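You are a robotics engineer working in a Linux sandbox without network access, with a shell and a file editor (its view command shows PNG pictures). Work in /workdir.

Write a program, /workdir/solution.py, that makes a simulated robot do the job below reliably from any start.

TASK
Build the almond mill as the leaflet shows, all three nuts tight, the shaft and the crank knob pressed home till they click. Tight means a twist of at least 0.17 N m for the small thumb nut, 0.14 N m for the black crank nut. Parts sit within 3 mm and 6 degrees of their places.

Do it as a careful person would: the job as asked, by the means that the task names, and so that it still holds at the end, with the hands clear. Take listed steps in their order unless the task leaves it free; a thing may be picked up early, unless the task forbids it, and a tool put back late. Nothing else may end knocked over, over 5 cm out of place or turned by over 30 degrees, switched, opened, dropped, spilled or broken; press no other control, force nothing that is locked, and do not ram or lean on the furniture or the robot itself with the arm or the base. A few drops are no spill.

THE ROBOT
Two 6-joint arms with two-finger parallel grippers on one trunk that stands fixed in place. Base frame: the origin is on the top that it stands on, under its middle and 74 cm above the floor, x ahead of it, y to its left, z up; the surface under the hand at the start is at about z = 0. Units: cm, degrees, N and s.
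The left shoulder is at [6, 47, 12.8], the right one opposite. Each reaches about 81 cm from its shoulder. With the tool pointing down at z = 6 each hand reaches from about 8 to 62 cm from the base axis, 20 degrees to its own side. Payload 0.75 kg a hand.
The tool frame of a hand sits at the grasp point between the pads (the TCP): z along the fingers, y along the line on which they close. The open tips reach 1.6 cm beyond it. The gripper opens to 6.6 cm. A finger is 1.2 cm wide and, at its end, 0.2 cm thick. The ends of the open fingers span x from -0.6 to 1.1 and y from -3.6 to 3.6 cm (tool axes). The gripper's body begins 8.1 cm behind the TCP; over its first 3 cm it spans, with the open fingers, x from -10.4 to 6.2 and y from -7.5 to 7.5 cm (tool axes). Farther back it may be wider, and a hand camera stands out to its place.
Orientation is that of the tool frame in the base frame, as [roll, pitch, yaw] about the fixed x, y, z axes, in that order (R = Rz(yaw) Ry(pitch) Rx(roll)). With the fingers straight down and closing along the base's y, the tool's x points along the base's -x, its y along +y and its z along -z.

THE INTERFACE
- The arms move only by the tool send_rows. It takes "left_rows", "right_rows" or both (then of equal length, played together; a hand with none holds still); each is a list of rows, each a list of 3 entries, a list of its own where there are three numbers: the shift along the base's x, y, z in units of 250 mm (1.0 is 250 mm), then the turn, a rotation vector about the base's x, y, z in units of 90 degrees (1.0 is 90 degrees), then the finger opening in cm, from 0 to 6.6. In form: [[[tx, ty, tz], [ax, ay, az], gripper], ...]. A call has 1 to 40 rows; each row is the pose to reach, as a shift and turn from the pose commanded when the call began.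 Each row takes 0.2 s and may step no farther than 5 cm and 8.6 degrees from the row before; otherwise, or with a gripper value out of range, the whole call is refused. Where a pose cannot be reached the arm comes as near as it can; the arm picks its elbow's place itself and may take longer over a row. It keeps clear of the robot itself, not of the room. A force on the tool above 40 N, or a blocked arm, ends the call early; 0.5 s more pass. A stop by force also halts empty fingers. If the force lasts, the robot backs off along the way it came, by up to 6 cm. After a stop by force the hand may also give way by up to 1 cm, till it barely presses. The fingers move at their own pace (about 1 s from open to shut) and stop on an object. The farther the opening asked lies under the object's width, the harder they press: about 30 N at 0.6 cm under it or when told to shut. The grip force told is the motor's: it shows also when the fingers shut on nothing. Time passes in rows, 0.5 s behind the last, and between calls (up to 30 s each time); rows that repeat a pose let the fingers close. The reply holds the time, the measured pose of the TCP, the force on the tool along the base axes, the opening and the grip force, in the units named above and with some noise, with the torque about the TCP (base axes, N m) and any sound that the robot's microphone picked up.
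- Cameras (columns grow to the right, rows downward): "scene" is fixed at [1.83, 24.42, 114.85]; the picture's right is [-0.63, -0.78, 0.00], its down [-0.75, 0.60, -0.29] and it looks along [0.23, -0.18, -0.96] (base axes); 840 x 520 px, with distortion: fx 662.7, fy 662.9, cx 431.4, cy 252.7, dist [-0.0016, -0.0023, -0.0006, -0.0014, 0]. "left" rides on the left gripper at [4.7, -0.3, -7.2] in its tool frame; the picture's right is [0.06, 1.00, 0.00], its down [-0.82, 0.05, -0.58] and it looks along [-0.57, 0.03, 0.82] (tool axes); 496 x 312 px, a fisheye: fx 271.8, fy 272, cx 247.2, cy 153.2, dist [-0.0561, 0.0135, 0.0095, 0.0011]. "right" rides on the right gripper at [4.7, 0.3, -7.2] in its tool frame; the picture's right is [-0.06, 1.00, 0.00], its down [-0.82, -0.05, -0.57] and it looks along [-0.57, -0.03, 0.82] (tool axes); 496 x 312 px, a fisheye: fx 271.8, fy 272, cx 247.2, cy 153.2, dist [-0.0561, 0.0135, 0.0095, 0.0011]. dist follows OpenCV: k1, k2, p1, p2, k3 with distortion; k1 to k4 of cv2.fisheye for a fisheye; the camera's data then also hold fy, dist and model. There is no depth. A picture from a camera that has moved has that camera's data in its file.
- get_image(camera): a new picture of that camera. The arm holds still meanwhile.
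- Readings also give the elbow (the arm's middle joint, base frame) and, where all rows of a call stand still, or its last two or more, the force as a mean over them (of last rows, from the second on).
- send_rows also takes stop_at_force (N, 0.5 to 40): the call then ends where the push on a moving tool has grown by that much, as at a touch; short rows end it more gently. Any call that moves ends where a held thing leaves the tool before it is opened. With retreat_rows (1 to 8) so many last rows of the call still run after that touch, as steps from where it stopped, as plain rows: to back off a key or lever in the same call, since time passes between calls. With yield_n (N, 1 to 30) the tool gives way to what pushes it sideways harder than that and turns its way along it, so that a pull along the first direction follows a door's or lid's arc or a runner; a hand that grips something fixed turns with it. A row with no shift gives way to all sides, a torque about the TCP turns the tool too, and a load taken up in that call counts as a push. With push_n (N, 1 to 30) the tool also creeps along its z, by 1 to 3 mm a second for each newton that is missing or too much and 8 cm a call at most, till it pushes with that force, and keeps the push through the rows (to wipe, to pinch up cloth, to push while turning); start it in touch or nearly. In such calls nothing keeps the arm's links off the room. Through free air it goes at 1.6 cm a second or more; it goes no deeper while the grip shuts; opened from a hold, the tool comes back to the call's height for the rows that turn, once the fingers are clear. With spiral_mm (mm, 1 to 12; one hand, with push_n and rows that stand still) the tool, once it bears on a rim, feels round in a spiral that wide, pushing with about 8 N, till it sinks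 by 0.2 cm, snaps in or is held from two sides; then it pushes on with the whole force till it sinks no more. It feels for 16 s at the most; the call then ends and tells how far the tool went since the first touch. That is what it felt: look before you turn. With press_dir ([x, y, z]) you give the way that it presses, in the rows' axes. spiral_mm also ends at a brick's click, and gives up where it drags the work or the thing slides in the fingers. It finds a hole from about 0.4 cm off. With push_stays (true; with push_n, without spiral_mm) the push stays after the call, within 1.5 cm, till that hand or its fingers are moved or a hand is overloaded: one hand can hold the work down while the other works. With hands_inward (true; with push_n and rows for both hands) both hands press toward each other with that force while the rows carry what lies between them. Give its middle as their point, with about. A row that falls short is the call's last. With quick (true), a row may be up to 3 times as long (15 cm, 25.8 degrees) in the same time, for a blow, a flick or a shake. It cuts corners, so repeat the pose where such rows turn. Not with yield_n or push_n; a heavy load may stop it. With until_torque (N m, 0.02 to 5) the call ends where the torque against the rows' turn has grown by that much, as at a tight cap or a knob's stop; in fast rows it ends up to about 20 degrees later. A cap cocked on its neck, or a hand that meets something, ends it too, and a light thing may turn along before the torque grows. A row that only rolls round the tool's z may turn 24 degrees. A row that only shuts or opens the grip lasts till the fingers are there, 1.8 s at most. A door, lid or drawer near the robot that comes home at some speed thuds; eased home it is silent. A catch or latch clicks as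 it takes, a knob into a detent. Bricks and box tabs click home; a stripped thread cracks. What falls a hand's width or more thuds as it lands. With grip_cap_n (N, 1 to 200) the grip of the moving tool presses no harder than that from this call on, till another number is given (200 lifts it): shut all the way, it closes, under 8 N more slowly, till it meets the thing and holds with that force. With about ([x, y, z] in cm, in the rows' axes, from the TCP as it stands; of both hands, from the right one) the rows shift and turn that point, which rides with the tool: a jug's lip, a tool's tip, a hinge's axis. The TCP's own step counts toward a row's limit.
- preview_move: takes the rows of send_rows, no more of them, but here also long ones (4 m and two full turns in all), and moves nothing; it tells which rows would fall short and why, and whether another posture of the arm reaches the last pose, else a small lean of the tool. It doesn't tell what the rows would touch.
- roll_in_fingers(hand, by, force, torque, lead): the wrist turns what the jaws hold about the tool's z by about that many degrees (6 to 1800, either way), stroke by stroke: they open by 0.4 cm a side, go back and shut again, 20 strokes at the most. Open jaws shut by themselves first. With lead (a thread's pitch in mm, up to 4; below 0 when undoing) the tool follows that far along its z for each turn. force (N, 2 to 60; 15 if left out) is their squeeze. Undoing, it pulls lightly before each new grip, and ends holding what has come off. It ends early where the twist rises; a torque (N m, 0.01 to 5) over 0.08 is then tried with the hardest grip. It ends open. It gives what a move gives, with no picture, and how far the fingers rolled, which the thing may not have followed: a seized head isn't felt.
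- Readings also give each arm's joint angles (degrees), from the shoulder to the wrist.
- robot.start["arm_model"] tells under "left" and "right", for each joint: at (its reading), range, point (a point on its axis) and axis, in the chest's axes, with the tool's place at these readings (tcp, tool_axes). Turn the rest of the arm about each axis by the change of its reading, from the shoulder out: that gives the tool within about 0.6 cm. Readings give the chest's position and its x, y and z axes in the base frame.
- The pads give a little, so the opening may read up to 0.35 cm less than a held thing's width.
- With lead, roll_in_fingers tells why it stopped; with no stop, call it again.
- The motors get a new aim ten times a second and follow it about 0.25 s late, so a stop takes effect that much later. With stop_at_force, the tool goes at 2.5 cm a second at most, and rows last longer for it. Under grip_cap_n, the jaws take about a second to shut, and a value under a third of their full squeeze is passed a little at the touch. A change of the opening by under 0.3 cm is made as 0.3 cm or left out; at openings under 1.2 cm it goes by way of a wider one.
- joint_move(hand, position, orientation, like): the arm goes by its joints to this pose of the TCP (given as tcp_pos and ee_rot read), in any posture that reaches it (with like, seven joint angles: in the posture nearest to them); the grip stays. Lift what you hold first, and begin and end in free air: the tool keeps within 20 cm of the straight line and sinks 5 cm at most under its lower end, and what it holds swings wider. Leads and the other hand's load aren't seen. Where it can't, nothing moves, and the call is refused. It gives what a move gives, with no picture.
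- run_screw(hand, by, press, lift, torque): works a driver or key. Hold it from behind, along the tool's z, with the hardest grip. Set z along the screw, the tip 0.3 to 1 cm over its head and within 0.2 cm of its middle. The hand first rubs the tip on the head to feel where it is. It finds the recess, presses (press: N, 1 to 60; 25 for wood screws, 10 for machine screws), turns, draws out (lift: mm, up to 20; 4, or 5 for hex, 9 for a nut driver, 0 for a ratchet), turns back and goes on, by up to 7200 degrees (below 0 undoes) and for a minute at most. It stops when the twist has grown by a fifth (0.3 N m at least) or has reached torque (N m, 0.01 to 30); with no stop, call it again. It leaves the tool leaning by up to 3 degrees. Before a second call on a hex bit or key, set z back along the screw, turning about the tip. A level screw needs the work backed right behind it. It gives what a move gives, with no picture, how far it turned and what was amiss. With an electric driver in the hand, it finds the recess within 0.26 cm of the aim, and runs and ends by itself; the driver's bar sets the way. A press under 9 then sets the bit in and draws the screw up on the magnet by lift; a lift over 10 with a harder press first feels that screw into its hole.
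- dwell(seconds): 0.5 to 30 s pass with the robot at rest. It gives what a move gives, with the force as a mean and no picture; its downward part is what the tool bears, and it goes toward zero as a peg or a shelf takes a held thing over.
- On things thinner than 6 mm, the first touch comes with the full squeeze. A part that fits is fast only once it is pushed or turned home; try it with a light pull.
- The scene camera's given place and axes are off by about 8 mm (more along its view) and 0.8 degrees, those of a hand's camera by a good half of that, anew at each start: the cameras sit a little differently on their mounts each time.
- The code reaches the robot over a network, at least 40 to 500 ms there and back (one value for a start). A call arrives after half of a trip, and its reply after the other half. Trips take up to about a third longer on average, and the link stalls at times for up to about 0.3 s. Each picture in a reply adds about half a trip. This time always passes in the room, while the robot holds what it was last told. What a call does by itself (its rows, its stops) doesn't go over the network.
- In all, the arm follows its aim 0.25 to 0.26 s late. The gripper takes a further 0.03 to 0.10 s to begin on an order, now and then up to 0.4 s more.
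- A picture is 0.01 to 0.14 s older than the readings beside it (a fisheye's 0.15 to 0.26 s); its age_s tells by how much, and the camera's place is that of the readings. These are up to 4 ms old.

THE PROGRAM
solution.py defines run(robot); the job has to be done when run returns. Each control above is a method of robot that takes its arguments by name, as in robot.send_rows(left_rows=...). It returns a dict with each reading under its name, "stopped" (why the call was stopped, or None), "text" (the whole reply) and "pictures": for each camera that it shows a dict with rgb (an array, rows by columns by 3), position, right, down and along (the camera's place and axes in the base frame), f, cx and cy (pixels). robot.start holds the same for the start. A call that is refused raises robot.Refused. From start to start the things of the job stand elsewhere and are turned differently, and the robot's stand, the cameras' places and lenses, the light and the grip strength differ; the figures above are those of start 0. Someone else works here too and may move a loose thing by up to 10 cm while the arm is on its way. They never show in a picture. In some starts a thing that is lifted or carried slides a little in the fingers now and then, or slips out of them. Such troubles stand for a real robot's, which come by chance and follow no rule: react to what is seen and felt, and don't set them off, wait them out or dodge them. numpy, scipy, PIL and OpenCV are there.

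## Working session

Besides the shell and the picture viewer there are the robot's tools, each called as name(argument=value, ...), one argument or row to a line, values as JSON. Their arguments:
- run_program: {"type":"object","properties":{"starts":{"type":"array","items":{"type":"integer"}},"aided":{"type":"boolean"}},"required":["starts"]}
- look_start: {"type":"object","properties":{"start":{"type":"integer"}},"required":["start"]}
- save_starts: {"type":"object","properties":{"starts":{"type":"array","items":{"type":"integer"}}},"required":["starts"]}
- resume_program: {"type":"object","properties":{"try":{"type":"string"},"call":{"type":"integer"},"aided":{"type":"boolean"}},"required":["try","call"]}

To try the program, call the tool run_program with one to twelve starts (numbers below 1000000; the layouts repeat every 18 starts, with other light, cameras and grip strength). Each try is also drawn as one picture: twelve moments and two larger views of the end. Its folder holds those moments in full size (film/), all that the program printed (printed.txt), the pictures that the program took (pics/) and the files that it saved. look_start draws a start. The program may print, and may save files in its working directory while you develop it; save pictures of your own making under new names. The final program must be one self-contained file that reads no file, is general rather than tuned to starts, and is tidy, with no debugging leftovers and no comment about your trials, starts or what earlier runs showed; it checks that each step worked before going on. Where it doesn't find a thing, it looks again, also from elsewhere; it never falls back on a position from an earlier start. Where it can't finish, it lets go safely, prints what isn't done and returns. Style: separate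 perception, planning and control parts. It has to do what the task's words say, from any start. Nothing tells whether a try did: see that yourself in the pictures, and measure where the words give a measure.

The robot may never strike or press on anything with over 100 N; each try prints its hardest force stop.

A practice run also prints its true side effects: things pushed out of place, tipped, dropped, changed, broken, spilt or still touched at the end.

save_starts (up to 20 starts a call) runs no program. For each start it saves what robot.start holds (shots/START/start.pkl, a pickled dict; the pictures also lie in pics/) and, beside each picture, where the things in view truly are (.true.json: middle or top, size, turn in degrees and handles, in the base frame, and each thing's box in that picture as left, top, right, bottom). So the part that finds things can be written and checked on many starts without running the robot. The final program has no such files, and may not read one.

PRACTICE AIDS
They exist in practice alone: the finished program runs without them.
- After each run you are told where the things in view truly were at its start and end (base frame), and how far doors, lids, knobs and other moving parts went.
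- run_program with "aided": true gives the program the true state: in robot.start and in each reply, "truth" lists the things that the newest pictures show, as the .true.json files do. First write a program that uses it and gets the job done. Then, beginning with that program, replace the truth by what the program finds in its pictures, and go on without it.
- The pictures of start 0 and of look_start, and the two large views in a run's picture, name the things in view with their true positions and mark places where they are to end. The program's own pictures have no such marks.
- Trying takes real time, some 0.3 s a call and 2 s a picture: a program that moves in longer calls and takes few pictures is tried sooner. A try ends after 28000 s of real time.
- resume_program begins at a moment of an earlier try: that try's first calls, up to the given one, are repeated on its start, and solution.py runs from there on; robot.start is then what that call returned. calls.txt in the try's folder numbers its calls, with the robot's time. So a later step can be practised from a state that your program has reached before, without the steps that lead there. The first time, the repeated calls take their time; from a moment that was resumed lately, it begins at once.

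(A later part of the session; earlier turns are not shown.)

```bash
cd /workdir/dev; cat src/50_job.py
```

```text
# ======================================================================================
# THE JOB
# ======================================================================================

# Tool poses whose pictures cover the table and, between them, turn every joint.
SURVEY = {
    "left": [(33, 20, 30, 70, 20, 0), (16, 23, 29, 50, 40, 20), (16, 14, 21, 10, 10, -10),
             (23, 7, 26, 0, 40, -10), (38, 4, 23, -50, -10, 10), (42, 37, 25, 30, 20, -20),
             (26, 40, 28, 10, 20, -20), (32, 41, 26, -110, 30, -10), (39, 36, 29, -180, 40, -30),
             (34, 11, 30, 170, 30, 0)],
    "right": [(37, -11, 30, 170, 20, -10), (38, -22, 25, -180, 40, 20), (22, -23, 25, 90, 30, -10),
              (23, 3, 20, 40, -20, 0), (19, -26, 22, 0, 40, 10), (36, -23, 29, -30, 20, 20),
              (44, -19, 27, -50, 10, 20), (19, -12, 22, -90, 20, -30)]}
LARGE = [BASE, DECK, DRAWER, FULL_RACK, HOPPER]
SMALL = [FULL_HOLDER, PEG, THUMB_NUT, THUMB_NUT, CONE, RING, WORM, BRIDGE, BUSH, CRANK, SPACER,
         CRANK_NUT, KNOB]
LOOKALIKES = [{THUMB_NUT, BUSH}, {CONE, CRANK_NUT}]
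SURE = 0.5
# Where to try a part that does not go in at once, in cm: a spiral like a sunflower's.
SPOTS = np.array([np.sqrt(count) * turn_z(137.5 * count)[:3, 0] for count in range(9)])


class Scout:
    """Finds the things on the table, and finds them again when they are not where they were."""

    def __init__(self, hands, things):
        self.hands, self.things = hands, things
        self.screens = []

    def survey(self):
        arms = self.hands.arms
        self.things[:] = [Thing(MAST, shift())]
        self.things += [Thing(STAND, shift(*arm.kinematics.shoulder[:2])) for arm in arms.values()]
        views = {hand: [self.hands.travel(hand, station(*pose)).look() for pose in SURVEY[hand]]
                 for hand in HANDS}
        calibrator = Calibrator({hand: arm.calibration for hand, arm in arms.items()}, views)
        self.screens = find_leaflet(calibrator.feature_points())
        self.things += self.screens
        table = TableMap(calibrator.views, self.screens)
        found = recognise(table, LARGE, self.things)
        found += recognise(table, SMALL, self.things + found)
        calibrator.level(found)
        self.things += [Thing(kind, thing.pose @ place) for thing in found
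                        for kind, place in CONTENTS.get(thing.kind, [(thing.kind, shift())])]
        self.hands.planner.clutter = Clutter(calibrator.views, self.things)
        for hand, arm in arms.items(): log('cal', hand, arm.calibration.joints, arm.calibration.mount)  #D
        for thing in self.things: log('thing', thing.kind.name, show(thing.kind, thing.pose))  #D
        log('MISSING', [k.name for k in LARGE + SMALL if not any(t.kind is k for t in found)], len(found))  #D

    def look_at(self, point, distance, count):
        """Views of a point from different sides."""
        views = []
        for _ in range(count):
            hand, tool = self.hands.planner.vantage(
                HANDS, point, distance,
                lambda tool: sum(max(0, tool[:3, 0] @ view.tool[:3, 0] + 0.3) for view in views))
            if hand is not None:
                views.append(self.hands.travel(hand, tool).look())
        return views

    def seek(self, kind, places):
        """Looks for a thing round some places, and then over the whole table."""
        sweep = [(x, y) for y in (42, 22, 0, -22) for x in (12, 32, 52)]
        for x, y in [*places, *sweep]:
            views = self.look_at((x, y, 0), 22, 2)
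            if views:
                table = TableMap(views, self.screens, ((x - 20, x + 20), (y - 20, y + 20)))
                for thing in recognise(table, [kind], self.things, least=0.68):
                    self.things.append(thing)
                    log('FOUND', kind.name, show(kind, thing.pose), truth(kind, thing.pose))  #D
                    return thing
        raise GiveUp(f"the {kind.name} cannot be found")


class Handler:
    """Picks things up, watches them in the fingers, and puts them down."""

    def __init__(self, hands, things):
        self.hands, self.planner, self.things = hands, hands.planner, things
        self.hold, self.origin, self.lost_at = None, None, []

    def others(self, thing):
        return bodies_near(self.things, thing.pose, thing)

    def lose(self, thing, *places):
        self.things.remove(thing)
        self.hold, self.lost_at = None, [place[:2, 3] for place in (*places, thing.pose)]
        raise Setback(f"the {thing.kind.name} is not where it should be")

    def measure(self, views, thing, within, lift):
        """Finds a thing near its last place; the shaft is told best by the holder it stands in."""
        shape, inside = thing.kind.shape, np.eye(4)
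        others = self.others(thing)
        if thing.kind is SHAFT and thing.pose[2, 3] < 1:
            shape, inside = FULL_HOLDER.shape, dict(CONTENTS[FULL_HOLDER])[SHAFT]
            others = [body for body in others if body[0] is not HOLDER.shape]
        fit = locate(views, shape, thing.pose @ inverse(inside), within,
                     5 * within * bool(thing.kind.period), others, lift=lift)
        log('SEEN', thing.kind.name, len(views), 'sup %.2f' % fit.support, fit.count, (fit.pose @ inside - thing.pose)[:3, 3], show(thing.kind, fit.pose @ inside), truth(thing.kind, fit.pose)); mark(views[-1], thing.kind, fit.pose @ inside)  #D
        if fit.support < SURE - 0.1:
            self.lose(thing)
        thing.pose = fit.pose @ inside
        return fit

    def check_kind(self, views, thing, support):
        """Puts right two parts that were taken for each other from afar."""
        for rival in [other for other in self.things if not other.fitted
                      and {other.kind, thing.kind} in LOOKALIKES][:1]:
            fit = locate(views, rival.kind.shape, thing.pose, 0.3, 0, self.others(thing), lift=0.005)
            log('RIVAL', rival.kind.name, '%.2f' % fit.support)  #D
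            if fit.support > support + 0.08:
                thing.kind, rival.kind = rival.kind, thing.kind
                raise Setback(f"the {thing.kind.name} was taken for the {rival.kind.name}")

    def reach(self, choice, pose, height=0.0):
        """Brings the open fingers round a thing, as the choice says."""
        tool = pose @ choice.stance
        arm = self.hands.travel(choice.hand, self.planner.overview(choice.hand, tool, [0]))
        arm.ordered_opening = choice.grip.opening
        rises = [rise for rise in (arm.tool[2, 3] - tool[2, 3] - 1, height + 2) if rise >= height + 2]
        arm.follow([self.planner.within_reach(arm.hand, raised(tool, rise)) for rise in rises], pace=2)
        plunge = Plunge(arm, inverse(choice.stance), pose)
        plunge.approach(height)
        return plunge

    def pick(self, thing, choice, rise=3.5):
        thing.pose = choice.tool @ inverse(choice.stance)
        arm = self.hands.travel(choice.hand, self.planner.overview(choice.hand, choice.tool))
        views = [arm.look()]
        self.measure(views, thing, 1.2, lift=0.003)
        plunge = self.reach(choice, thing.pose, 0.45)
        views.append(arm.look())
        self.check_kind(views, thing, self.measure(views, thing, 0.3, lift=0.3).support)
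        plunge.goal = thing.pose
        plunge.grasp(choice.grip.width)
        arm.stay(1, touching=True)
        view = arm.look()
        fit = refine([view], *thing.body, (0.004, 1, 0.001, 0.05, 0.05, 3), self.others(thing),
                     shift(*choice.grip.point) @ turn_z(choice.grip.yaw), reach=6)
        log('GRIPPED', thing.kind.name, 'w', arm.opening, 'sup %.2f' % fit.support, fit.count, 'moved', view.tool[:3, :3].T @ (fit.pose - thing.pose)[:3, 3], 'd', (inverse(view.tool) @ fit.pose - inverse(choice.stance))[:3, 3]); mark(view, thing.kind, fit.pose)  #D
        if fit.support < SURE - 0.2 or not -0.45 < arm.opening - choice.grip.width < 0.3:
            self.lose(thing)
        thing.pose = fit.pose
        if not thing.fitted:
            self.origin = thing.pose
        self.hold = Hold(arm, thing, choice.grip, inverse(view.tool) @ fit.pose)
        Plunge(arm, self.hold.pose, thing.pose).go(rise)

    def check_hold(self):
        """Looks at what the fingers hold, and allows for its having slid or swung."""
        hold = self.hold
        view, shape = hold.arm.look(), hold.thing.kind.shape
        others = bodies_near(self.things, view.tool, hold.thing)
        down = -view.tool[2, :3]
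        pads = shift(*PAD) @ turn_y(heading((down[2], down[0])))
        slides = np.outer(np.arange(-0.4, min(shape.height, 2.5), 0.04), down)
        swings = [pads @ turn_y(angle) @ inverse(pads) @ hold.pose for angle in range(-20, 21)]
        guesses = [hold.pose] + [search([view], shape, poses, offsets, others, carried=True)[0][1]
                                 for poses, offsets in (([hold.pose], slides), (swings, np.zeros((1, 3))))]
        fits = [refine([view], shape, guess, (0.002, 0.01, slide, 0.05, swing, 0.1), others,
                       inverse(guess) @ pads, carried=True)
                for guess, slide, swing in zip(guesses, (0.005, 0.1, 0.002), (0.03, 0.03, 2))]
        far = norm((fits[1].pose - hold.pose)[:3, 3]) > 0.3
        doubts = (0, 0.05 if far else 0.15, 0.07 if shape.radius > 3 else 0.15)
        fit = fits[np.argmax([fit.support - doubt for fit, doubt in zip(fits, doubts)])]
        log('HELD', hold.thing.kind.name, 'w', hold.arm.opening, 'sup', np.array([f.support for f in fits]), 'took', [f is fit for f in fits].index(True), 'same', (fits[0].pose - hold.pose)[:3, 3], 'slid %.2f' % (fits[1].pose - hold.pose)[2, 3], 'swung %.1f' % rotation_between(hold.pose, fits[2].pose)[1], show(hold.thing.kind, view.tool @ fit.pose), truth(hold.thing.kind, view.tool @ fit.pose)); mark(view, hold.thing.kind, view.tool @ fit.pose)  #D
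        if fit.support > SURE - 0.2:
            hold.pose = fit.pose

    def release(self, pose, rise=2.5):
        hold, self.hold = self.hold, None
        hold.thing.pose = pose
        hold.arm.play([hold.arm.angles], touching=True)
        hold.arm.set_opening(hold.grip.width + 0.9)
        if rise:
            Plunge(hold.arm, inverse(hold.arm.tool) @ pose, pose).go(rise)

    def set_down(self, spot):
        """Stands the held thing on the table, or in the rest that it was taken from."""
        hold = self.hold
        arm, thing = hold.arm, hold.thing
        _, tool = self.planner.best_turn(arm.hand, thing.kind, spot, inverse(hold.pose),
                                         hold.grip.width + 0.8, 2, [thing])
        spot, entry = tool @ hold.pose, thing.kind.rest
        self.hands.travel(arm.hand, raised(tool, entry + 2.5), hold)
        self.check_hold()
        plunge = Plunge(arm, hold.pose, spot, entry)
        plunge.approach(entry + 0.4)
        for aside in SPOTS[1:]:
            plunge.sink(-1, 1.5, 0.4)
            if plunge.height < 0.4 or not entry:
                break
            plunge.back_off(0.07 * aside)
        thing.fitted = False
        self.release(spot)

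    def let_go(self):
        """Puts back what is held, and takes the hands clear."""
        if self.hold and not self.hold.gone:
            with suppress(Setback):
                self.set_down(self.origin)
        with suppress(Setback):
            if self.hold:
                self.lose(self.hold.thing, self.hold.arm.tool)
        for arm in [self.hands.arms[hand] for hand in self.hands.away]:
            with suppress(Setback):
                arm.set_opening(arm.opening + 1.2)
            with suppress(Setback):
                arm.move(self.planner.within_reach(arm.hand, raised(arm.tool, 4)))
                arm.anchor()


class Mill:
    """The parts that are put together, and where they stand."""

    def __init__(self, hands, things):
        self.hands, self.planner, self.things = hands, hands.planner, things
        self.parts = {}

    def seat(self, step):
        return self.parts[step.guide].pose @ step.seat

    def inspect(self, tool, hold=None):
        """Looks at the mill from above a tool pose, from two sides, and measures it anew."""
        poses = [self.planner.overview(FITTER, tool, [0]), self.planner.overview(FITTER, tool)]
        views = [self.hands.travel(FITTER, pose, hold).look() for pose in poses]
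        frame = self.parts.get(DECK, self.parts[BASE])
        others = bodies_near(self.things, frame.pose, frame)
        for within, turn in ((0.5, 2), (2, 10)):
            fit = locate(views, *frame.body, within, turn, others, lift=0.3, lean=0.1)
            log('TRACK', frame.kind.name, 'sup %.2f' % fit.support, fit.count, (fit.pose - frame.pose)[:3, 3], rotation_between(frame.pose, fit.pose), show(frame.kind, fit.pose), truth(frame.kind)); [mark(view, frame.kind, fit.pose) for view in views]  #D
            if fit.support > SURE:
                self.shift_by(fit.pose @ inverse(frame.pose))
                break
        return views

    def shift_by(self, motion):
        for thing in self.things:
            if thing.fitted:
                thing.pose = motion @ thing.pose

    def sight(self, step, views):
        """A step's seat, measured on its guide where that stands out from the frame."""
        guide = self.parts[step.guide]
        others = bodies_near(self.things, guide.pose, guide)
        if step.guide is CRANK:
            fit = locate(views, *guide.body, 0.1, 25, others, lift=0.05, lean=1)
        elif step.guide is SHAFT:
            fit = refine(views, *guide.body, (0.01, 0.01, 0.01, 0, 0, 0), others, reach=3)
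        else:
            return self.seat(step)
        log('MOUTH', 'sup %.2f' % fit.support, fit.count, (fit.pose - guide.pose)[:3, 3], rotation_between(guide.pose, fit.pose)); [mark(view, guide.kind, fit.pose) for view in views]  #D
        return (fit.pose if fit.support > SURE - 0.1 else guide.pose) @ step.seat


class Builder:
    """Takes the steps of the leaflet one by one, and checks each."""

    def __init__(self, robot):
        self.link, self.things, self.done = Link(robot), [], []
        self.hands = Hands(self.link, self.things)
        self.planner = self.hands.planner
        self.scout = Scout(self.hands, self.things)
        self.handler = Handler(self.hands, self.things)
        self.mill = Mill(self.hands, self.things)

    def build(self):
        self.persist(self.scout.survey)
        self.persist(self.study_base)
        self.persist(self.draw_near)
        self.go_on()

    def go_on(self):
        for step in LEAFLET[len(self.done):]:
            checkpoint(self)  #D
            self.take(step)
            self.done.append(step)

    def persist(self, action, *arguments):
        """Tries an action anew after each setback, a few times."""
        for _ in range(5):
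            try:
                return action(*arguments)
            except Setback as setback:
                log('SETBACK', setback)  #D
                reason = str(setback)
                self.planner.nearest += isinstance(setback, FellShort)
                self.handler.let_go()
        raise GiveUp(reason)

    def take(self, step):
        heard = len(self.link.replies)
        thing = self.mill.parts[step.kind] = self.persist(self.place, step)
        if step.thrust and not self.link.clicked_since(heard):
            self.persist(self.press_home, thing, step)
        if step.torque:
            self.persist(self.tighten, thing, step)

    def loose(self, kind):
        things = [thing for thing in self.things if thing.kind is kind and not thing.fitted]
        return things or [self.scout.seek(kind, self.handler.lost_at)]

    def study_base(self):
        """Measures the base from near, where its grooves tell its back from its front."""
        base = self.mill.parts.get(BASE) or self.loose(BASE)[0]
        views = self.scout.look_at(apply(base.pose, (0, 0, 5)), 13, 2)
        fits = [locate(views, BASE.shape, base.pose @ turn_z(yaw), 1.5, 12, self.handler.others(base), 0.1)
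                for yaw in (0, 180)]
        fit = max(fits, key=lambda fit: fit.support)
        log('BASE', [round(f.support, 3) for f in fits], show(BASE, fit.pose), truth(BASE)); [mark(view, BASE, fit.pose) for view in views]  #D
        self.mill.parts.clear()
        if fit.support < SURE:
            self.handler.lose(base)
        base.pose, base.fitted, self.mill.parts[BASE] = fit.pose, True, base

    def draw_near(self):
        """Slides the base a little toward the fitting arm, if a stud is at the end of its reach."""
        base = self.mill.parts[BASE]
        post, slide = self.planner.slide(base)
        if post is not None:
            choice = self.planner.transfer(FITTER, post, slide @ post.pose, 5)
            log('===== DRAW', slide[:3, 3], choice.cost)  #D
            arm = self.handler.reach(choice, choice.tool @ inverse(choice.stance)).arm
            arm.set_opening(0, grip_cap_n=200)
            arm.move(slide @ choice.tool, pace=0.4, rest=4, touching=True)
            arm.play([arm.angles] * 2, touching=True)
            base.pose = shift(*(arm.tool - choice.tool)[:2, 3]) @ base.pose
            self.handler.let_go()
            self.study_base()

    def place(self, step):
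        """Brings a part to its seat, by way of a place between if the fitting hand needs that."""
        for _ in range(3):
            (choice, spot), thing = min(
                ((self.planner.delivery(thing, self.mill.seat(step), step.rise + 2.5), thing)
                 for thing in self.loose(step.kind)), key=lambda plan: plan[0][0].cost)
            log('=====', step.kind.name, choice.hand, 'cost %.1f' % choice.cost, 'tilt', choice.tilt, 'spot', spot is not None and spot[:2, 3])  #D
            if not np.isfinite(choice.cost):
                raise GiveUp(f"the {step.kind.name} or its place is out of reach")
            if spot is None:
                return self.mount(thing, choice, step)
            self.handler.pick(thing, choice)
            self.handler.set_down(spot)
        raise Setback(f"the {step.kind.name} could not be brought within reach")

    def mount(self, thing, choice, step):
        _, tool = self.planner.best_turn(FITTER, step.kind, self.mill.seat(step), choice.stance,
                                         choice.grip.width + 0.8, step.rise + 2.5, [thing])
        turn = inverse(self.mill.seat(step)) @ tool @ inverse(choice.stance)
        lookout = raised(tool, max(0, step.rise - 1.5))
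        goal = self.mill.sight(step, self.mill.inspect(lookout)) @ turn
        self.handler.pick(thing, choice)
        for spots in (0.06 * SPOTS, -0.08 * SPOTS[1:], 0.12 * SPOTS):
            if self.insert(step, goal, spots):
                break
            goal = self.mill.sight(step, self.mill.inspect(lookout, self.handler.hold)) @ turn
        else:
            raise Setback(f"the {step.kind.name} does not go in")
        if step.thrust:
            press(self.handler.hold.arm)
        thing.fitted = True
        self.handler.release(self.mill.seat(step), 0 if step.torque else 2.5)
        if not step.torque:
            self.confirm(thing, step, choice, turn)
        return thing

    def insert(self, step, goal, spots):
        """Feels the held part into its place; tells whether it got there."""
        hold, large = self.handler.hold, step.kind.shape.radius > 3
        self.hands.travel(FITTER, raised(goal @ inverse(hold.pose), step.rise + 2.5), hold)
        self.handler.check_hold()
        plunge = Plunge(hold.arm, hold.pose, goal, step.entry)
        plunge.aside = spots[0]
        plunge.approach(step.entry + 0.35)
        seated = step.entry - 0.4 if step.torque or step.thrust else 0.4
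        for spot in spots[1:]:
            plunge.go(step.entry - (0.3 if large else 0.45))
            entered = plunge.sink(step.entry - 0.45, 1.5, 0.3) or plunge.height < seated
            log('TAP', entered, 'h %.2f' % (plunge.height - step.entry), plunge.offset[:3], 'bear %.1f' % plunge.bearing)  #D
            if not entered:
                plunge.back_off(spot)
            elif large and self.hangs(plunge) or not plunge.settle(seated, step.leeway):
                mark(hold.arm.look(), step.kind, hold.arm.tool @ hold.pose); log('STUCK', plunge.offset, truth(step.kind, goal))  #D
                break
            else:
                log('BOTTOM', plunge.offset)  #D
                return True
        plunge.go(step.rise + 1.5)
        return False

    def hangs(self, plunge):
        """Tells whether a part has caught by a corner, and swings on though it is shaken."""
        swing = 0.0
        for size in (1, 1.5):
            self.handler.check_hold()
            swing, before = norm(rotation_between(plunge.held, self.handler.hold.pose)), swing
            if swing < before + 1:
                return False
            log('CAUGHT', swing)  #D
            plunge.jiggle(size, 0.15)
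            plunge.sink(plunge.height - 0.3, 2.5, 0.3)
        self.handler.check_hold()
        return norm(rotation_between(plunge.held, self.handler.hold.pose)) > 4

    def confirm(self, thing, step, choice, turn):
        """Looks whether a part sits as it should, and if not sets it right."""
        for tries_left in (2, 1, 0):
            views = self.mill.inspect(self.mill.seat(step) @ turn @ choice.stance)
            goal = self.mill.seat(step) @ turn
            fit = locate(views, thing.kind.shape, goal, 0.5, 4 * bool(thing.kind.period),
                         self.handler.others(thing), lift=0.3, lean=1)
            miss = inverse(goal) @ fit.pose
            log('PLACED', thing.kind.name, 'sup %.2f' % fit.support, fit.count, miss[:3, 3], rotation_between(goal, fit.pose), show(thing.kind, goal), truth(thing.kind, fit.pose)); [mark(view, thing.kind, fit.pose) for view in views]  #D
            astray = norm(miss[:2, 3]) > step.leeway or miss[2, 3] > 0.4 or abs(yaw_of(miss)) > 3
            if fit.support < SURE or not astray or step.thrust or not tries_left:
                break
            self.handler.pick(thing, replace(choice, tool=fit.pose @ choice.stance), rise=0.8)
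            hold = self.handler.hold
            Plunge(hold.arm, hold.pose, goal).settle(0.4, step.leeway)
            self.handler.release(self.mill.seat(step))

    def press_home(self, thing, step):
        """Bears on the top of a part that has not clicked, with the fingers holding it upright."""
        kind = replace(thing.kind, grips=(step.thrust,))
        choice = self.planner.transfer(FITTER, Thing(kind, thing.pose), thing.pose, 3)
        views = self.mill.inspect(choice.tool)
        goal = self.mill.sight(step, views)
        if thing.kind is SHAFT:
            leans = [goal @ turn_z(way) @ turn_x(lean) for way in range(0, 360, 10) for lean in (0, 3, 6)]
            _, pose = search(views, kind.shape, leans, np.zeros((1, 3)), self.handler.others(thing))[0]
            log('LEAN', _, rotation_between(goal, pose), truth(SHAFT)); [mark(view, SHAFT, pose) for view in views]  #D
            goal, kind = goal @ turn_z(yaw_of(inverse(goal) @ pose)), replace(kind, period=180)
            choice = replace(choice, tilt=0)
        _, tool = self.planner.best_turn(FITTER, kind, goal, choice.stance, choice.grip.opening, 3)
        plunge = self.handler.reach(choice, tool @ inverse(choice.stance), 0.8)
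        plunge.arm.set_opening(0, grip_cap_n=10)
        plunge.sink(-0.3, 6)
        clicked = press(plunge.arm, 34)
        log('PRESS', clicked, plunge.offset)  #D
        self.handler.let_go()
        if not clicked:
            raise Setback(f"the {thing.kind.name} does not click home")

    def tighten(self, thing, step):
        grip, arm = thing.kind.grips[0], self.hands.arms[FITTER]
        if norm(apply(arm.tool, PAD) - apply(thing.pose, grip.point)) > 1.5:
            self.mill.inspect(thing.pose @ turn_z(yaw_of(inverse(thing.pose) @ arm.tool @ DOWN)) @ grip.tool(0))
            _, tool = self.planner.best_turn(FITTER, thing.kind, thing.pose, grip.tool(0), grip.opening, 1)
            self.handler.reach(Choice(0, FITTER, grip, 0, tool), tool @ inverse(grip.tool(0)), 0.3)
        tool = raised(thing.pose @ grip.tool(0), 0.2)
        twists = self.planner.twist_range(FITTER, tool, grip.opening)
        tight = Spanner(arm, tool, grip.width, twists).screw(step.torque)
        log('SCREW', tight, twists)  #D
        if not tight:
            raise Setback(f"the {thing.kind.name} does not get tight")
        Plunge(arm, inverse(arm.tool) @ thing.pose, thing.pose).go(2.5)


def run(robot):
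    builder = Builder(robot)
    try:
        resume(builder) or builder.build()
        log('END')  #D
    except GiveUp as reason:
        log('GIVEUP', reason)  #D
        left = ", ".join(step.kind.name for step in LEAFLET[len(builder.done):])
        print(f"Stopped: {reason}. Not done: {left}.")
    for hand in HANDS:
        with suppress(Setback):
            builder.hands.rest(hand)
```

```bash
cd /workdir/dev; cat src/17_parts.py src/18_leaflet.py
```

```text
@dataclass(frozen=True)
class Grip:
    """A way to hold a part: where the pads meet it, and how the tool stands there."""

    point: tuple
    width: float
    yaw: float = 0.0
    lean: float = 0.0
    spare: float = 1.6

    @property
    def opening(self):
        return min(WIDEST, self.width + self.spare)

    def tool(self, tilt):
        """The tool's pose in the part's axes, tilted about the line on which it closes."""
        sink = 0.6 * np.cos(np.radians(tilt)) + 0.55 * abs(np.sin(np.radians(tilt))) - 0.6
        return (shift(*self.point) @ turn_z(self.yaw) @ turn_x(self.lean) @ shift(z=sink)
                @ turn_y(-tilt) @ DOWN @ shift(*-PAD))


@dataclass(frozen=True, eq=False)
class Kind:
    """A kind of thing.

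    period: the turn after which it looks the same; 0 if it is round.
    rest: how deep it stands in the rest without which it would fall over.
    """

    name: str
    look: tuple
    shape: Shape
    period: float = 0
    grips: tuple = ()
    rest: float = 0.0


def _base_shape():
    front = [(4.3, 4.3), (4.84, 4.3), (4.84, 4.78), (5.76, 4.78), (5.76, 4.3), (6.3, 4.3),
             (6.3, 6.3), (4.3, 6.3)]
    back = front + [(4.3, 5.76), (4.78, 5.76), (4.78, 4.84), (4.3, 4.84)]
    posts = [Prism(np.array(back if y > 0 else front) * (x, y), 1.6, 6.6)
             for x in (-1, 1) for y in (-1, 1)]
    studs = [Lathe([(0, 6.6), (0.29, 6.6), (0.29, 8.85), (0, 8.85)], a, a) for a in (-5.5, 5.5)]
    return Shape(block(-7.72, 7.72, -7.72, 7.72, 0.35, 1.6), *posts, *studs)


def _drawer_shape():
    walls = [(-4.1, -4.7), (-3.6, -4.7), (-3.6, 5.0), (3.6, 5.0), (3.6, -4.7), (4.1, -4.7),
             (4.1, 5.5), (-4.1, 5.5)]
    return Shape(Prism(walls, 0, 4.0), block(-4.1, 4.1, -5.5, -4.7, 0, 4.7),
                 block(-3.6, 3.6, -4.7, 5.0, 0, 0.5))


def _flanged(bore, neck, neck_height, radius, height):
    return Shape(Lathe([(bore, 0), (neck, 0), (neck, neck_height), (radius, neck_height),
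                        (radius, height), (bore, height)]))


def _tube(bore, radius, bottom, top):
    return Lathe([(bore, bottom), (radius, bottom), (radius, top), (bore, top)])


def _both_ways(point, width, yaw=0.0, lean=0.0, spare=1.6):
    return Grip(point, width, yaw, lean, spare), Grip(point, width, yaw + 180, -lean, spare)


# Looks from above: how much lighter, redder and yellower than the table.
BLACK, SILVER, GREEN = (-0.6, 0, -0.04), (0.1, 0, -0.02), (-0.5, -0.33, 0)
BRASS, COPPER = (-0.28, 0.18, 0.65), (-0.3, 0.33, 0.45)
BEECH, WALNUT = (-0.4, 0.24, 0.35), (-0.85, 0.2, 0.18)

BASE = Kind("mill base", BLACK, _base_shape(), 360)
PANEL = Kind("side panel", BEECH, Shape(block(-4.7, 4.7, -0.4, 0.4, 0, 5.0)), 180,
             _both_ways((0, 0, 3.8), 0.8, spare=1.3), rest=1.0)
DRAWER = Kind("meal drawer", BEECH, _drawer_shape(), 360, _both_ways((0, -5.1, 3.8), 0.8))
DECK = Kind("green deck plate", GREEN,
            Shape(block(-6.7, 6.7, -6.7, 6.7, 0, 1.0,
                        [(5.5, 5.5, 0.33), (-5.5, -5.5, 0.33), (0, 0, 1.85)]),
                  _tube(2.36, 2.89, 1.0, 2.2), _tube(0.5, 0.86, 0.5, 1.6)), 180,
            (Grip((0, 0, 1.8), 5.8, -45),))
THUMB_NUT = Kind("small thumb nut", BRASS, _flanged(0.3, 0.6, 0.58, 1.23, 1.5),
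                 grips=(Grip((-0.2, 0, 1.0), 2.5),))
THREAD = [(0.39, height) for height in np.arange(9.92, 11.1, 0.125)]
SHAFT = Kind("mill shaft", SILVER,
             Shape(Lathe([(0, 0), (0.39, 0), *THREAD, (0.28, 11.3), (0, 11.3)])),
             grips=(Grip((0, 0, 4.9), 0.8, spare=2.0),), rest=2.1)
CONE = Kind("cone burr", BLACK,
            Shape(Lathe([(0.44, 0), (1.4, 0), (0.9, 1.2), (0.9, 2.1), (0.44, 2.1)])),
            grips=(Grip((0, 0, 1.9), 1.8),))
RING = Kind("ring burr", BLACK, Shape(_tube(1.73, 2.28, 0, 2.2)), grips=(Grip((0, 0, 1.95), 4.6),))
WORM = Kind("feed worm", SILVER,
            Shape(Lathe([(0.44, 0.05), (1.0, 0.05), (1.0, 2.0), (0.85, 2.2), (0.44, 2.2)])),
            grips=(Grip((0, 0, 1.4), 2.0),))
HOPPER = Kind("copper hopper", COPPER,
              Shape(Lathe([(2.37, 0), (2.68, 0), (2.68, 1.37), (4.6, 4.22), (4.6, 4.8),
                           (4.23, 4.8), (4.23, 4.28), (2.37, 1.41)])),
              grips=_both_ways((0, 4.42, 4.85), 0.35))
BRIDGE = Kind("black bridge", BLACK,
              Shape(block(-5.27, 5.27, -1.2, 1.2, 0.5, 1.3, [(0, 0, 0.75)]),
                    block(-5.27, -4.78, -1.2, 1.2, 0, 0.5), block(4.78, 5.27, -1.2, 1.2, 0, 0.5)),
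              180, (Grip((0, 0, 1.05), 2.4),))
BUSH = Kind("brass bush", BRASS, _flanged(0.46, 0.68, 0.75, 1.18, 1.5),
            grips=(Grip((0, 0, 1.45), 2.35),))
CRANK = Kind("mill crank", SILVER,
             Shape(_tube(0.46, 1.14, 0, 1.17), block(0.85, 7.8, -0.78, 0.78, 0, 0.68),
                   Lathe([(0, 0.68), (0.34, 0.68), (0.34, 2.25), (0, 2.25)], 6.95)),
             360, _both_ways((2.3, 0, 0.75), 1.6))
SPACER = Kind("copper spacer", COPPER, Shape(_tube(0.47, 1.08, 0, 0.8)), grips=(Grip((0, 0, 0.75), 2.2),))
CRANK_NUT = Kind("black crank nut", BLACK, _flanged(0.44, 0.78, 0.58, 1.38, 1.45),
                 grips=(Grip((-0.2, 0, 1.0), 2.8),))
KNOB = Kind("crank knob", WALNUT,
            Shape(Lathe([(0, 0), (1.07, 0), (1.07, 1.6), (1.38, 2.07), (1.38, 3.08), (0.9, 3.6),
                         (0, 3.6)])),
            grips=(Grip((0, 0, 2.55), 2.8),))
POST = Kind("corner post", BLACK, Shape(block(-1, 1, -1, 1, 1.6, 6.6)), 90, (Grip((0, 0, 4), 2.0),))
RACK = Kind("panel rack", BEECH,
            Shape(*(block(-3.5, 3.5, a, b, 0, 1.4)
                    for a, b in ((-5.6, -4.53), (-3.47, -0.53), (0.53, 3.47), (4.53, 5.6)))), 180)
HOLDER = Kind("shaft holder", BEECH, Shape(_tube(0.48, 1.89, 0, 2.6)))
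PEG = Kind("peg rest", BEECH, Shape(Lathe([(0, 0), (1.6, 0), (1.6, 0.4), (0.33, 0.4), (0.33, 1.15),
                                    (0, 1.15)])))
MAST = Kind("robot's mast", BLACK, Shape(_tube(0, 5.0, 0, 7), _tube(0, 3.5, 7, 60)))
STAND = Kind("arm's stand", BLACK, Shape(_tube(0, 10.3, 0, 2), _tube(0, 6.5, 2, 18)))

# Rests are found together with the parts that stand in them.
FULL_RACK = Kind("rack of panels", BEECH,
                 Shape(*RACK.shape.solids,
                       *(block(-4.7, 4.7, y - 0.4, y + 0.4, 0.4, 5.4) for y in (-4, 0, 4))), 180)
FULL_HOLDER = Kind("shaft in its holder", BEECH,
                   Shape(*HOLDER.shape.solids, _tube(0, 0.39, 0.4, 11.8)))
CONTENTS = {FULL_RACK: [(RACK, shift())] + [(PANEL, shift(0, y, 0.4)) for y in (-4, 0, 4)],
            FULL_HOLDER: [(HOLDER, shift()), (SHAFT, shift(z=0.5))]}


@dataclass(eq=False)
class Thing:
    """A thing on the table, where it was last seen."""

    kind: Kind
    pose: np.ndarray
    fitted: bool = False

    @property
    def body(self):
        return self.kind.shape, self.pose


@dataclass(frozen=True, eq=False)
class Step:
    """One step of the leaflet: a part, the part that guides it, and its seat in that one's axes.

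    entry: the height above the seat at which the close fit begins.
    rise: the height above the seat at which the part is clear of the mill.
    leeway: how far from its seat the part may be left.
    thrust: how the hand bears on the top of a part that has to click home.
    torque: the twist that makes a nut tight, in N m.
    """

    kind: Kind
    guide: Kind
    seat: np.ndarray
    entry: float
    rise: float
    leeway: float = 0.35
    thrust: Grip = None
    torque: float = 0.0


def _on_shaft(kind, height, torque=0.0):
    entry = SHAFT.shape.height - height
    return Step(kind, SHAFT, shift(z=height), entry, entry, torque=torque)


LEAFLET = [
    Step(PANEL, BASE, upright((0, 5.3, 1.6)), 4.9, 5.0),
    Step(PANEL, BASE, upright((5.3, 0, 1.6), 90), 4.9, 5.0),
    Step(PANEL, BASE, upright((-5.3, 0, 1.6), 90), 4.9, 5.0),
    Step(DRAWER, BASE, shift(0, -0.75, 1.6), 5.0, 5.0, leeway=0.12),
    Step(DECK, BASE, shift(z=6.6), 2.4, 2.4),
    Step(THUMB_NUT, DECK, shift(5.5, 5.5, 1.0), 1.25, 1.25, torque=0.17),
    Step(THUMB_NUT, DECK, shift(-5.5, -5.5, 1.0), 1.25, 1.25, torque=0.17),
    Step(SHAFT, DECK, shift(z=0.45), 1.15, 2.0, thrust=Grip((0, 0, 2.4), 0.8, spare=3.2)),
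    _on_shaft(CONE, 1.2),
    Step(RING, DECK, shift(z=1.0), 1.2, 10.9),
    _on_shaft(WORM, 3.25),
    Step(HOPPER, DECK, shift(z=2.2), 1.0, 9.7),
    Step(BRIDGE, SHAFT, shift(z=6.07), 4.85, 5.4, leeway=0.09),
    _on_shaft(BUSH, 6.64),
    _on_shaft(CRANK, 8.14),
    _on_shaft(SPACER, 9.34),
    _on_shaft(CRANK_NUT, 10.14, torque=0.14),
    Step(KNOB, CRANK, shift(6.95, 0, 0.7), 1.55, 1.55, thrust=Grip((0, 0, 4.2), 0.0)),
]
```

```bash
cd /workdir/dev; cat src/30_plan.py src/40_control.py
```

```text
# ======================================================================================
# PLANNING
# ======================================================================================

FARTHEST = 0.985
# How far arm and hand may stand out sideways beyond the shoulder, where no camera looks.
OVERHANG = 11.5
# With its hand nearer to the shoulder than this, the robot may find its own body in the way.
NEAREST = 19.0
FITTER = "left"
TILTS = (0, 7, -7, 15, -15, 25, -25, 35, -35, 45, -45)


@dataclass
class Choice:
    """A grip with its tilt, the tool's pose for it, and how much speaks against it."""

    cost: float
    hand: str
    grip: Grip
    tilt: float
    tool: np.ndarray

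    @property
    def stance(self):
        """The tool's pose in the part's axes."""
        return self.grip.tool(self.tilt)


NO_CHOICE = Choice(np.inf, None, None, 0, None)


class Planner:
    """Chooses grips, places and ways that the arms reach and that touch nothing."""

    def __init__(self, kinematics, things):
        self.kinematics, self.things = kinematics, things
        self.clutter = lambda points: np.zeros(len(points))
        self.nearest = NEAREST - 2

    def posture_cost(self, hand, tool):
        arm = self.kinematics[hand]
        angles = arm.solve(tool)
        if angles is None:
            return np.inf
        room = np.minimum(angles - arm.limits[:, 0], arm.limits[:, 1] - angles)
        stretch = norm(arm.wrist(tool)) / (arm.upper + arm.fore)
        if (room.min() < 5 or stretch > FARTHEST or angles[4] < 15 or abs(angles[3]) > 100
                or angles[2] > 152 or arm.hand_gap(tool) < self.nearest
                or max(arm.overhang(angles), arm.hand_overhang(tool)) > OVERHANG):
            return np.inf
        return (max(0, stretch - 0.89) ** 2 * 400 + max(0, 35 - angles[4]) / 20
                + max(0, 20 - room.min()) / 15 + abs(angles[5]) / 400 + abs(angles[3]) / 200
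                + max(0, arm.overhang(angles) - OVERHANG + 2) / 2
                + max(0, NEAREST - arm.hand_gap(tool)) ** 2 / 2)

    def contact_cost(self, points, margin, ignored=()):
        """Grows as the points come nearer than the margin to a thing."""
        gaps = []
        for thing in self.things:
            shape, pose = thing.body
            near = norm(points[:, :2] - pose[:2, 3]) < shape.radius + margin + 1
            if near.any() and thing not in ignored:
                gaps.append(shape.clearance(apply(inverse(pose), points[near])).min())
        return float(np.sum(np.maximum(0, 1 - np.array(gaps) / margin) ** 2))

    def tool_cost(self, hand, tool, opening, rise, ignored=()):
        """What speaks against a tool pose and against the way straight up from it."""
        cost = max(self.posture_cost(hand, tool), self.posture_cost(hand, raised(tool, rise)))
        if not np.isfinite(cost):
            return cost
        body, fingers = apply(tool, HAND_POINTS), apply(tool, both_fingers(FINGER_POINTS, opening))
        mill = [thing for thing in self.things if thing.fitted]
        return (cost + 6 * self.contact_cost(body, 1.5, mill) + 2 * self.contact_cost(body, 0.1)
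                + 3 * self.contact_cost(fingers, 0.8, [*ignored, *mill])
                + 6 * max(0, 1.5 - body[:, 2].min()) ** 2
                + 6 * self.clutter(np.vstack([body, fingers])).max())

    def best_turn(self, hand, kind, pose, held, opening, rise, ignored=(), liking=None):
        """The best tool pose, with its cost, among the turns that leave a part looking alike."""
        options = []
        for yaw in np.arange(0, 360, kind.period or 15):
            tool = pose @ turn_z(yaw) @ held
            cost = self.tool_cost(hand, tool, opening, rise, ignored)
            options.append((cost + (liking(tool) if liking else 0), tool))
        return min(options, key=first)

    def transfer(self, hand, thing, goal, rise, tilt_cost=0.12):
        """The best grip with which one hand takes a thing from its place to a goal."""
        best = NO_CHOICE
        for tilt, grip in itertools.product(TILTS, thing.kind.grips):
            cost = abs(tilt) * tilt_cost
            if cost < best.cost:
                held = grip.tool(tilt)
                taking, tool = self.best_turn(hand, thing.kind, thing.pose, held, grip.opening,
                                              4.0, [thing])
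                cost += taking
            if cost < best.cost:
                cost += self.best_turn(hand, thing.kind, goal, held, grip.width + 0.8, rise,
                                       [thing])[0]
            if cost < best.cost:
                best = Choice(cost, hand, grip, tilt, tool)
        return best

    def free_spots(self, thing, hand):
        """Places where a hand can set a thing down for the fitting hand, the best first."""
        spots = np.array([(x, y, 0.0) for x in range(14, 46, 2) for y in range(-8, 46, 2)])
        shape, room = thing.kind.shape, np.full(len(spots), 5.0)
        radius = norm(shape.hull[:, :2] - shape.middle[:2]).max()
        for other in self.things:
            if other is not thing:
                clearance = other.kind.shape.clearance(apply(inverse(other.pose), spots + UP / 2))
                room = np.minimum(room, clearance - radius - min(other.kind.shape.height, 10) / 4)
        reaches = np.array([norm(spots[:, :2] - self.kinematics[name].shoulder[:2])
                            for name in (hand, FITTER)])
        costs = (norm(spots - thing.pose[:3, 3]) / 15 + (5 - room) ** 2 / 5
                 + np.maximum(0, np.abs(reaches - 43) - 11).sum(0))
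        usable = (room > 0) & (self.clutter(spots) < 0.1)
        while usable.any():
            spot = spots[np.where(usable, costs, np.inf).argmin()]
            usable &= norm(spots - spot) > 4
            yield upright(spot, yaw_of(thing.pose)) @ shift(*-shape.middle[:2])

    def staging(self, thing):
        """A choice and a free place that bring a thing to where the fitting hand can take it."""
        best = (np.inf, NO_CHOICE, None)
        for rank, *spots in zip(range(4), *(self.free_spots(thing, hand) for hand in HANDS)):
            for hand, spot in zip(HANDS, spots) if best[0] > rank else ():
                choice = self.transfer(hand, thing, spot, 3.0, tilt_cost=0.05)
                best = min(best, (choice.cost + 0.3 * rank, choice, spot), key=first)
        return best[1:]

    def delivery(self, thing, goal, rise):
        """How to take a thing toward its goal: a choice, and a place if it has to stop between."""
        direct = self.transfer(FITTER, thing, goal, rise)
        if direct.cost > 0.8 and not thing.kind.rest:
            staged, spot = self.staging(thing)
            if np.isfinite(staged.cost):
                second = self.transfer(FITTER, Thing(thing.kind, spot), goal, rise)
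                if staged.cost + second.cost + 0.5 < direct.cost:
                    return staged, spot
        return direct, None

    def slide(self, base):
        """A post by which to draw the base nearer, and the shift; none if it stands near enough."""
        arm = self.kinematics[FITTER]
        posts = sorted((base.pose @ shift(x, y) for x in (-5.3, 5.3) for y in (-5.3, 5.3)),
                       key=lambda post: norm(post[:3, 3] - arm.shoulder))
        if norm(arm.wrist(raised(posts[-1] @ DOWN, 10))) < 0.955 * (arm.upper + arm.fore):
            return None, None
        toward = unit((arm.shoulder - base.pose[:3, 3]) * (1, 1, 0))
        foot = apply(base.pose, grid(((-7.8, 7.8), (-7.8, 7.8), (0.5, 0.5)), 0.8))
        shifts = [length * apply(turn_z(angle), toward)
                  for length in (3.8, 3.2, 2.6, 2.0) for angle in range(-45, 46, 15)]
        best = max(shifts, key=lambda step: step @ toward - 4 * self.contact_cost(foot + step, 1.5, [base]))
        return Thing(POST, posts[0]), shift(*best)

    def vantage(self, hands, point, distance, liking=None):
        """A hand and a tool pose from which its camera has a point between the open fingers."""
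        best = (np.inf, None, None)
        for tilt, hand, yaw in itertools.product((10, -10, 30, -25), hands, range(0, 360, 20)):
            tool = shift(*point) @ turn_z(yaw) @ turn_y(tilt) @ DOWN @ shift(0.4 * distance - 3, 0, -distance)
            cost = abs(tilt - 10) / 40 + (liking(tool) if liking else 0)
            if cost < best[0]:
                best = min(best, (cost + self.tool_cost(hand, tool, WIDEST, 0), hand, tool),
                           key=first)
        return best[1:]

    def overview(self, hand, tool, turns=(75, -75, 45, -45, 0)):
        """A pose above a tool pose at which the open hand, turned aside, is clear of all things."""
        options = []
        for turn, rise in itertools.product(turns, np.arange(3, 13, 1.5)):
            pose = self.within_reach(hand, raised(tool, rise) @ turn_z(turn))
            points = apply(pose, np.vstack([both_fingers(FINGER_POINTS, WIDEST), HAND_POINTS]))
            options.append((self.contact_cost(points, 1.5) + self.clutter(points).max() + rise / 100
                            - abs(turn) / 400 + min(self.posture_cost(hand, pose), 20) / 10, pose))
        return min(options, key=first)[1]

    def twist_range(self, hand, tool, opening):
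        """The longest span of the last joint's angles in which the hand touches nothing."""
        arm = self.kinematics[hand]
        angles = arm.solve(tool)

        def free(twist_angle):
            points = apply(arm.forward(np.r_[angles[:5], twist_angle]),
                           np.vstack([HAND_POINTS, both_fingers(FINGER_ROOT, opening)]))
            return self.contact_cost(points, 1.0) == 0

        twists = np.linspace(*(arm.limits[5] + (22, -22)), 32)
        span = max((list(run) for clear, run in itertools.groupby(twists, free) if clear),
                   key=len, default=twists)
        return span[0], span[-1]

    def within_reach(self, hand, tool):
        """The pose, moved to or from the shoulder as far as the arm needs it."""
        arm = self.kinematics[hand]
        wrist = arm.wrist(tool)
        allowed = np.sqrt(max((FARTHEST * (arm.upper + arm.fore)) ** 2 - wrist[2] ** 2, 1))
        tool = shift(*unit(wrist[:2]) * min(0, allowed - norm(wrist[:2]))) @ tool
        while ((angles := arm.solve(tool))[1] < 0 and arm.overhang(angles) > OVERHANG
               or arm.hand_gap(tool) < self.nearest + 2.5):
            tool = shift(*unit(wrist[:2]) / 4) @ tool
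        tool = arm.forward(np.clip(angles, arm.limits[:, 0] + 3, arm.limits[:, 1] - 3))
        return shift(y=np.sign(arm.shoulder[1]) * min(0, OVERHANG - arm.hand_overhang(tool))) @ tool

    def route(self, hand, start, end, opening, load=None, ignored=()):
        """Poses that lead up, across and down; load: points carried, in the tool's axes."""
        arm = self.kinematics[hand]
        points = np.vstack([HAND_POINTS[::3], both_fingers(FINGER_POINTS[::2], opening)]
                           + ([] if load is None else [load]))
        options = []
        lowest = min(start[2, 3], end[2, 3])
        for level in np.arange(lowest, max(lowest + 4, 36), 2.5):
            ends = [[self.within_reach(hand, raised(pose, rise))
                     for rise in np.linspace(0, max(0, level - pose[2, 3]), 6)]
                    for pose in (start, end)]
            here, there = (arm.solve(column[-1]) for column in ends)
            count = int(np.abs((there - here) * (1, 1, 1, 0.5, 0.5, 0.3)).max() / 2.5) + 3
            across = [self.within_reach(hand, arm.forward(angles))
                      for angles in np.linspace(here, there, count)]
            swept = np.vstack([apply(pose, points) for pose in across])
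            cost = (self.contact_cost(swept, 3.0, ignored) + self.clutter(swept).max()
                    + max(0, 3 - swept[:, 2].min()))
            options.append((cost + 0.004 * level, ends[0] + across + ends[1][::-1]))
            if cost < 0.01:
                break
        return min(options, key=first)[1]


# ======================================================================================
# CONTROL
# ======================================================================================

# Half the angle through which each joint's aim moves before its friction gives way.
JOINT_PLAY = np.array([0.28, 0.58, 0.36, 0.1, 0.03, 0.2])
# Degrees by which shoulder and elbow give way for each cm that the wrist lies out from them.
JOINT_SAG = 0.0215
# The share of a joint's shortfall that is made up for in its next move.
JOINT_LEARNING = np.array([0, 0.2, 0.2, 0.15, 0.15, 0.15])
# N m for each radian that a joint is kept from its aim.
JOINT_STIFFNESS = np.array([43, 265, 227, 78, 37, 10.4])
# N cm of the shoulder's friction that show in the force read while the arm sinks.
SHOULDER_FRICTION = 115


class Setback(Exception):
    """A step that did not work out."""


class FellShort(Setback):
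    """A pose that the robot would not take."""


class GiveUp(Exception):
    """A reason why the job cannot be finished."""


class Link:
    """The robot, with its newest readings."""

    def __init__(self, robot):
        self.robot, self.readings = robot, dict(robot.start)
        self.replies = []

    def call(self, control, **arguments):
        try:
            reply = getattr(self.robot, control)(**arguments)
        except self.robot.Refused as refusal:
            raise Setback(f"the robot refused {control}: {refusal}") from refusal
        self.readings.update(reply)
        self.replies.append(reply["text"])
        return reply

    def clicked_since(self, count):
        return any(line.startswith("heard") and ("snap" in line or "click" in line)
                   for text in self.replies[count:] for line in text.splitlines())


def lead_after(lead, step):
    """By how much the joints' aims have to lead them for a step."""
    return lead + np.clip(np.abs(step) / 0.12, 0, 1) * (np.sign(step) * JOINT_PLAY - lead)


class Arm:
    """Moves one hand to true poses, allowing for its calibration, its sag and its friction."""

    def __init__(self, link, hand):
        self.link, self.hand = link, hand
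        start = link.readings
        self.kinematics = Kinematics(start["arm_model"][hand], np.array(start["chest position"]))
        self.calibration = Calibration(self.kinematics)
        self.ordered_opening = WIDEST
        self.lead, self.bias = np.zeros(6), np.zeros(6)
        self.order, self.anchored = self._order_for(self.angles), False

    def _reading(self, name):
        return np.array(self.link.readings[f"{self.hand}_{name}"], float)

    @property
    def opening(self):
        return float(self._reading("gripper_width"))

    @property
    def force(self):
        return self._reading("wrist_force")

    @property
    def bearing(self):
        """N with which the sinking tool bears on something, as told by the shoulder's load."""
        lever, force = self.read_tool[:3, 3] - self.kinematics.shoulder, self.force
        reach = norm(lever[:2])
        return force[2] - (force[:2] @ lever[:2] / reach * lever[2] + SHOULDER_FRICTION) / reach

    @property
    def torque(self):
        return float(self._reading("ft_torque")[2])

    @property
    def read_angles(self):
        return self.kinematics.angles(self._reading("joint angles"))

    @property
    def read_tool(self):
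        return make_pose(self._reading("tcp_pos"),
                         self.kinematics.forward(self.read_angles)[:3, :3])

    @property
    def tool(self):
        return self.calibration.correction(self.read_angles) @ self.read_tool

    @property
    def angles(self):
        return self.angles_for(self.tool)

    def angles_for(self, pose):
        angles = self.kinematics.solve(pose)
        if angles is None:
            raise Setback(f"a pose lies beyond the {self.hand} arm's reach")
        return angles

    def look(self):
        picture = self.link.call("get_image", camera=self.hand)["pictures"][self.hand]
        return View(picture, self.calibration, self.read_angles, self.read_tool, self.opening)

    def _order_for(self, aim):
        """The angles to command so that joints without friction would rest at the aim."""
        arm = self.kinematics
        fore = arm.fore * np.sin(np.radians(aim[1] + aim[2]))
        upper = arm.upper * np.sin(np.radians(aim[1] + arm.crook))
        sag = JOINT_SAG * np.array([0, upper + fore, fore, 0, 0, 0])
        return aim + self.bias - sag - self.calibration.joints

    @property
    def aim(self):
        angles = self.angles
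        return angles + self.order - self._order_for(angles)

    def anchor(self):
        """Commands the present pose outright, so that rows start from a known one."""
        pose = self.kinematics.forward(self.order)
        self.link.call("joint_move", hand=self.hand, position=pose[:3, 3].tolist(),
                       orientation=Rotation.from_matrix(pose[:3, :3]).as_euler("xyz", True).tolist(),
                       like=self._reading("joint angles").tolist())
        self.anchored = True

    def _send(self, orders, **options):
        """Sends a row for each set of joint orders."""
        forward = self.kinematics.forward
        for start in range(0, len(orders), 40):
            origin, batch = forward(self.order), orders[start:start + 40]
            rows = [[((pose[:3, 3] - origin[:3, 3]) / 25).tolist(),
                     (rotation_between(origin, pose) / 90).tolist(), self.ordered_opening]
                    for pose in map(forward, batch)]
            reply = self.link.call("send_rows", **{f"{self.hand}_rows": rows}, **options)
            self.order = batch[-1]
            if reply["stopped"] or "out of reach" in reply["text"]:
                self.lead = np.zeros(6)
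                self.order, self.anchored = self._order_for(self.angles), False
                if reply["stopped"]:
                    raise Setback(f"the {self.hand} arm was stopped: {reply['stopped']}")
                raise FellShort(f"the {self.hand} arm fell short of a pose")

    def play(self, aims, touching=False, **options):
        """Moves the joints' aims. In free air, what they fall short by is made up for next time."""
        before, steps = self.angles, np.diff([self.aim, *aims], axis=0)
        self._send([self._order_for(aim) for aim in aims], **options)
        for step in steps:
            self.lead = np.clip(self.lead + step, -JOINT_PLAY, JOINT_PLAY)
        lag = aims[-1] - self.angles
        stuck = np.abs(self.angles - before) < 0.25
        self.lead[stuck] = np.clip(lag, -JOINT_PLAY, JOINT_PLAY)[stuck]
        if not touching:
            self.learn(lag - self.lead)

    def learn(self, shortfall):
        self.bias = self.bias + JOINT_LEARNING * np.clip(shortfall, -0.5, 0.5)

    def stay(self, rows=1, **options):
        self.play([self.aim] * rows, **options)

    def past_friction(self, path):
        """Aims with which the joints follow a path of angles even where they turn back."""
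        aims, lead = [], self.lead
        for angles, step in zip(path, np.diff([self.angles, *path], axis=0)):
            lead = lead_after(lead, step)
            aims.append(angles + lead)
        return aims

    def follow(self, way, pace=3.8, swing=7.5, rest=0, **options):
        """Moves along poses by at most pace cm and swing degrees a row, easing in and out."""
        way = [self.tool, *way]
        rows = [max(norm(b[:3, 3] - a[:3, 3]) / pace, norm(rotation_between(a, b)) / swing, 1e-6)
                for a, b in zip(way, way[1:])]
        marks = np.r_[0, np.cumsum(rows)]
        steps = np.ones(int(np.ceil(marks[-1])))
        if marks[-1] * pace > 3:
            steps = np.r_[0.4, steps, 0.5, 0.2]
        spots = np.interp(np.cumsum(steps) / steps.sum() * marks[-1], marks, np.arange(len(way)))
        legs = np.minimum(spots.astype(int), len(way) - 2)
        path = [self.angles_for(blend(way[leg], way[leg + 1], spot - leg))
                for leg, spot in zip(legs, spots)]
        aims = self.past_friction(path)
        self.play(aims + aims[-1:] * rest, **options)

    def move(self, target, pace=1.5, rest=1, **options):
        self.follow([target], pace, 5, rest, **options)

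    def give(self, angles):
        """Degrees by which the joints' aims lead them for each N that the pads push down."""
        forward = self.kinematics.forward
        sinking = [apply(forward(angles), PAD)[2] - apply(forward(angles + nudge), PAD)[2]
                   for nudge in 0.01 * np.eye(6)]
        return np.degrees(np.array(sinking) / 100 / np.radians(0.01) / JOINT_STIFFNESS)

    def strain(self, angles, force):
        """Aims for the joints with which the pads push down by a force at these angles."""
        lead = force * self.give(angles)
        return angles + lead + np.clip(lead / 0.1, -1, 1) * JOINT_PLAY

    def roll(self, twist_angle, pace=22.0, **options):
        """Turns the last joint alone to an angle."""
        aim = self.aim
        count = int(np.ceil(abs(twist_angle - aim[5]) / pace + 1e-6))
        self.play([np.r_[aim[:5], angle] for angle in
                          np.linspace(aim[5], twist_angle, count + 1)[1:]], touching=True, **options)

    def set_opening(self, opening, **options):
        self.ordered_opening = float(np.clip(opening, 0, WIDEST))
        self.stay(2, touching=True, **options)
```

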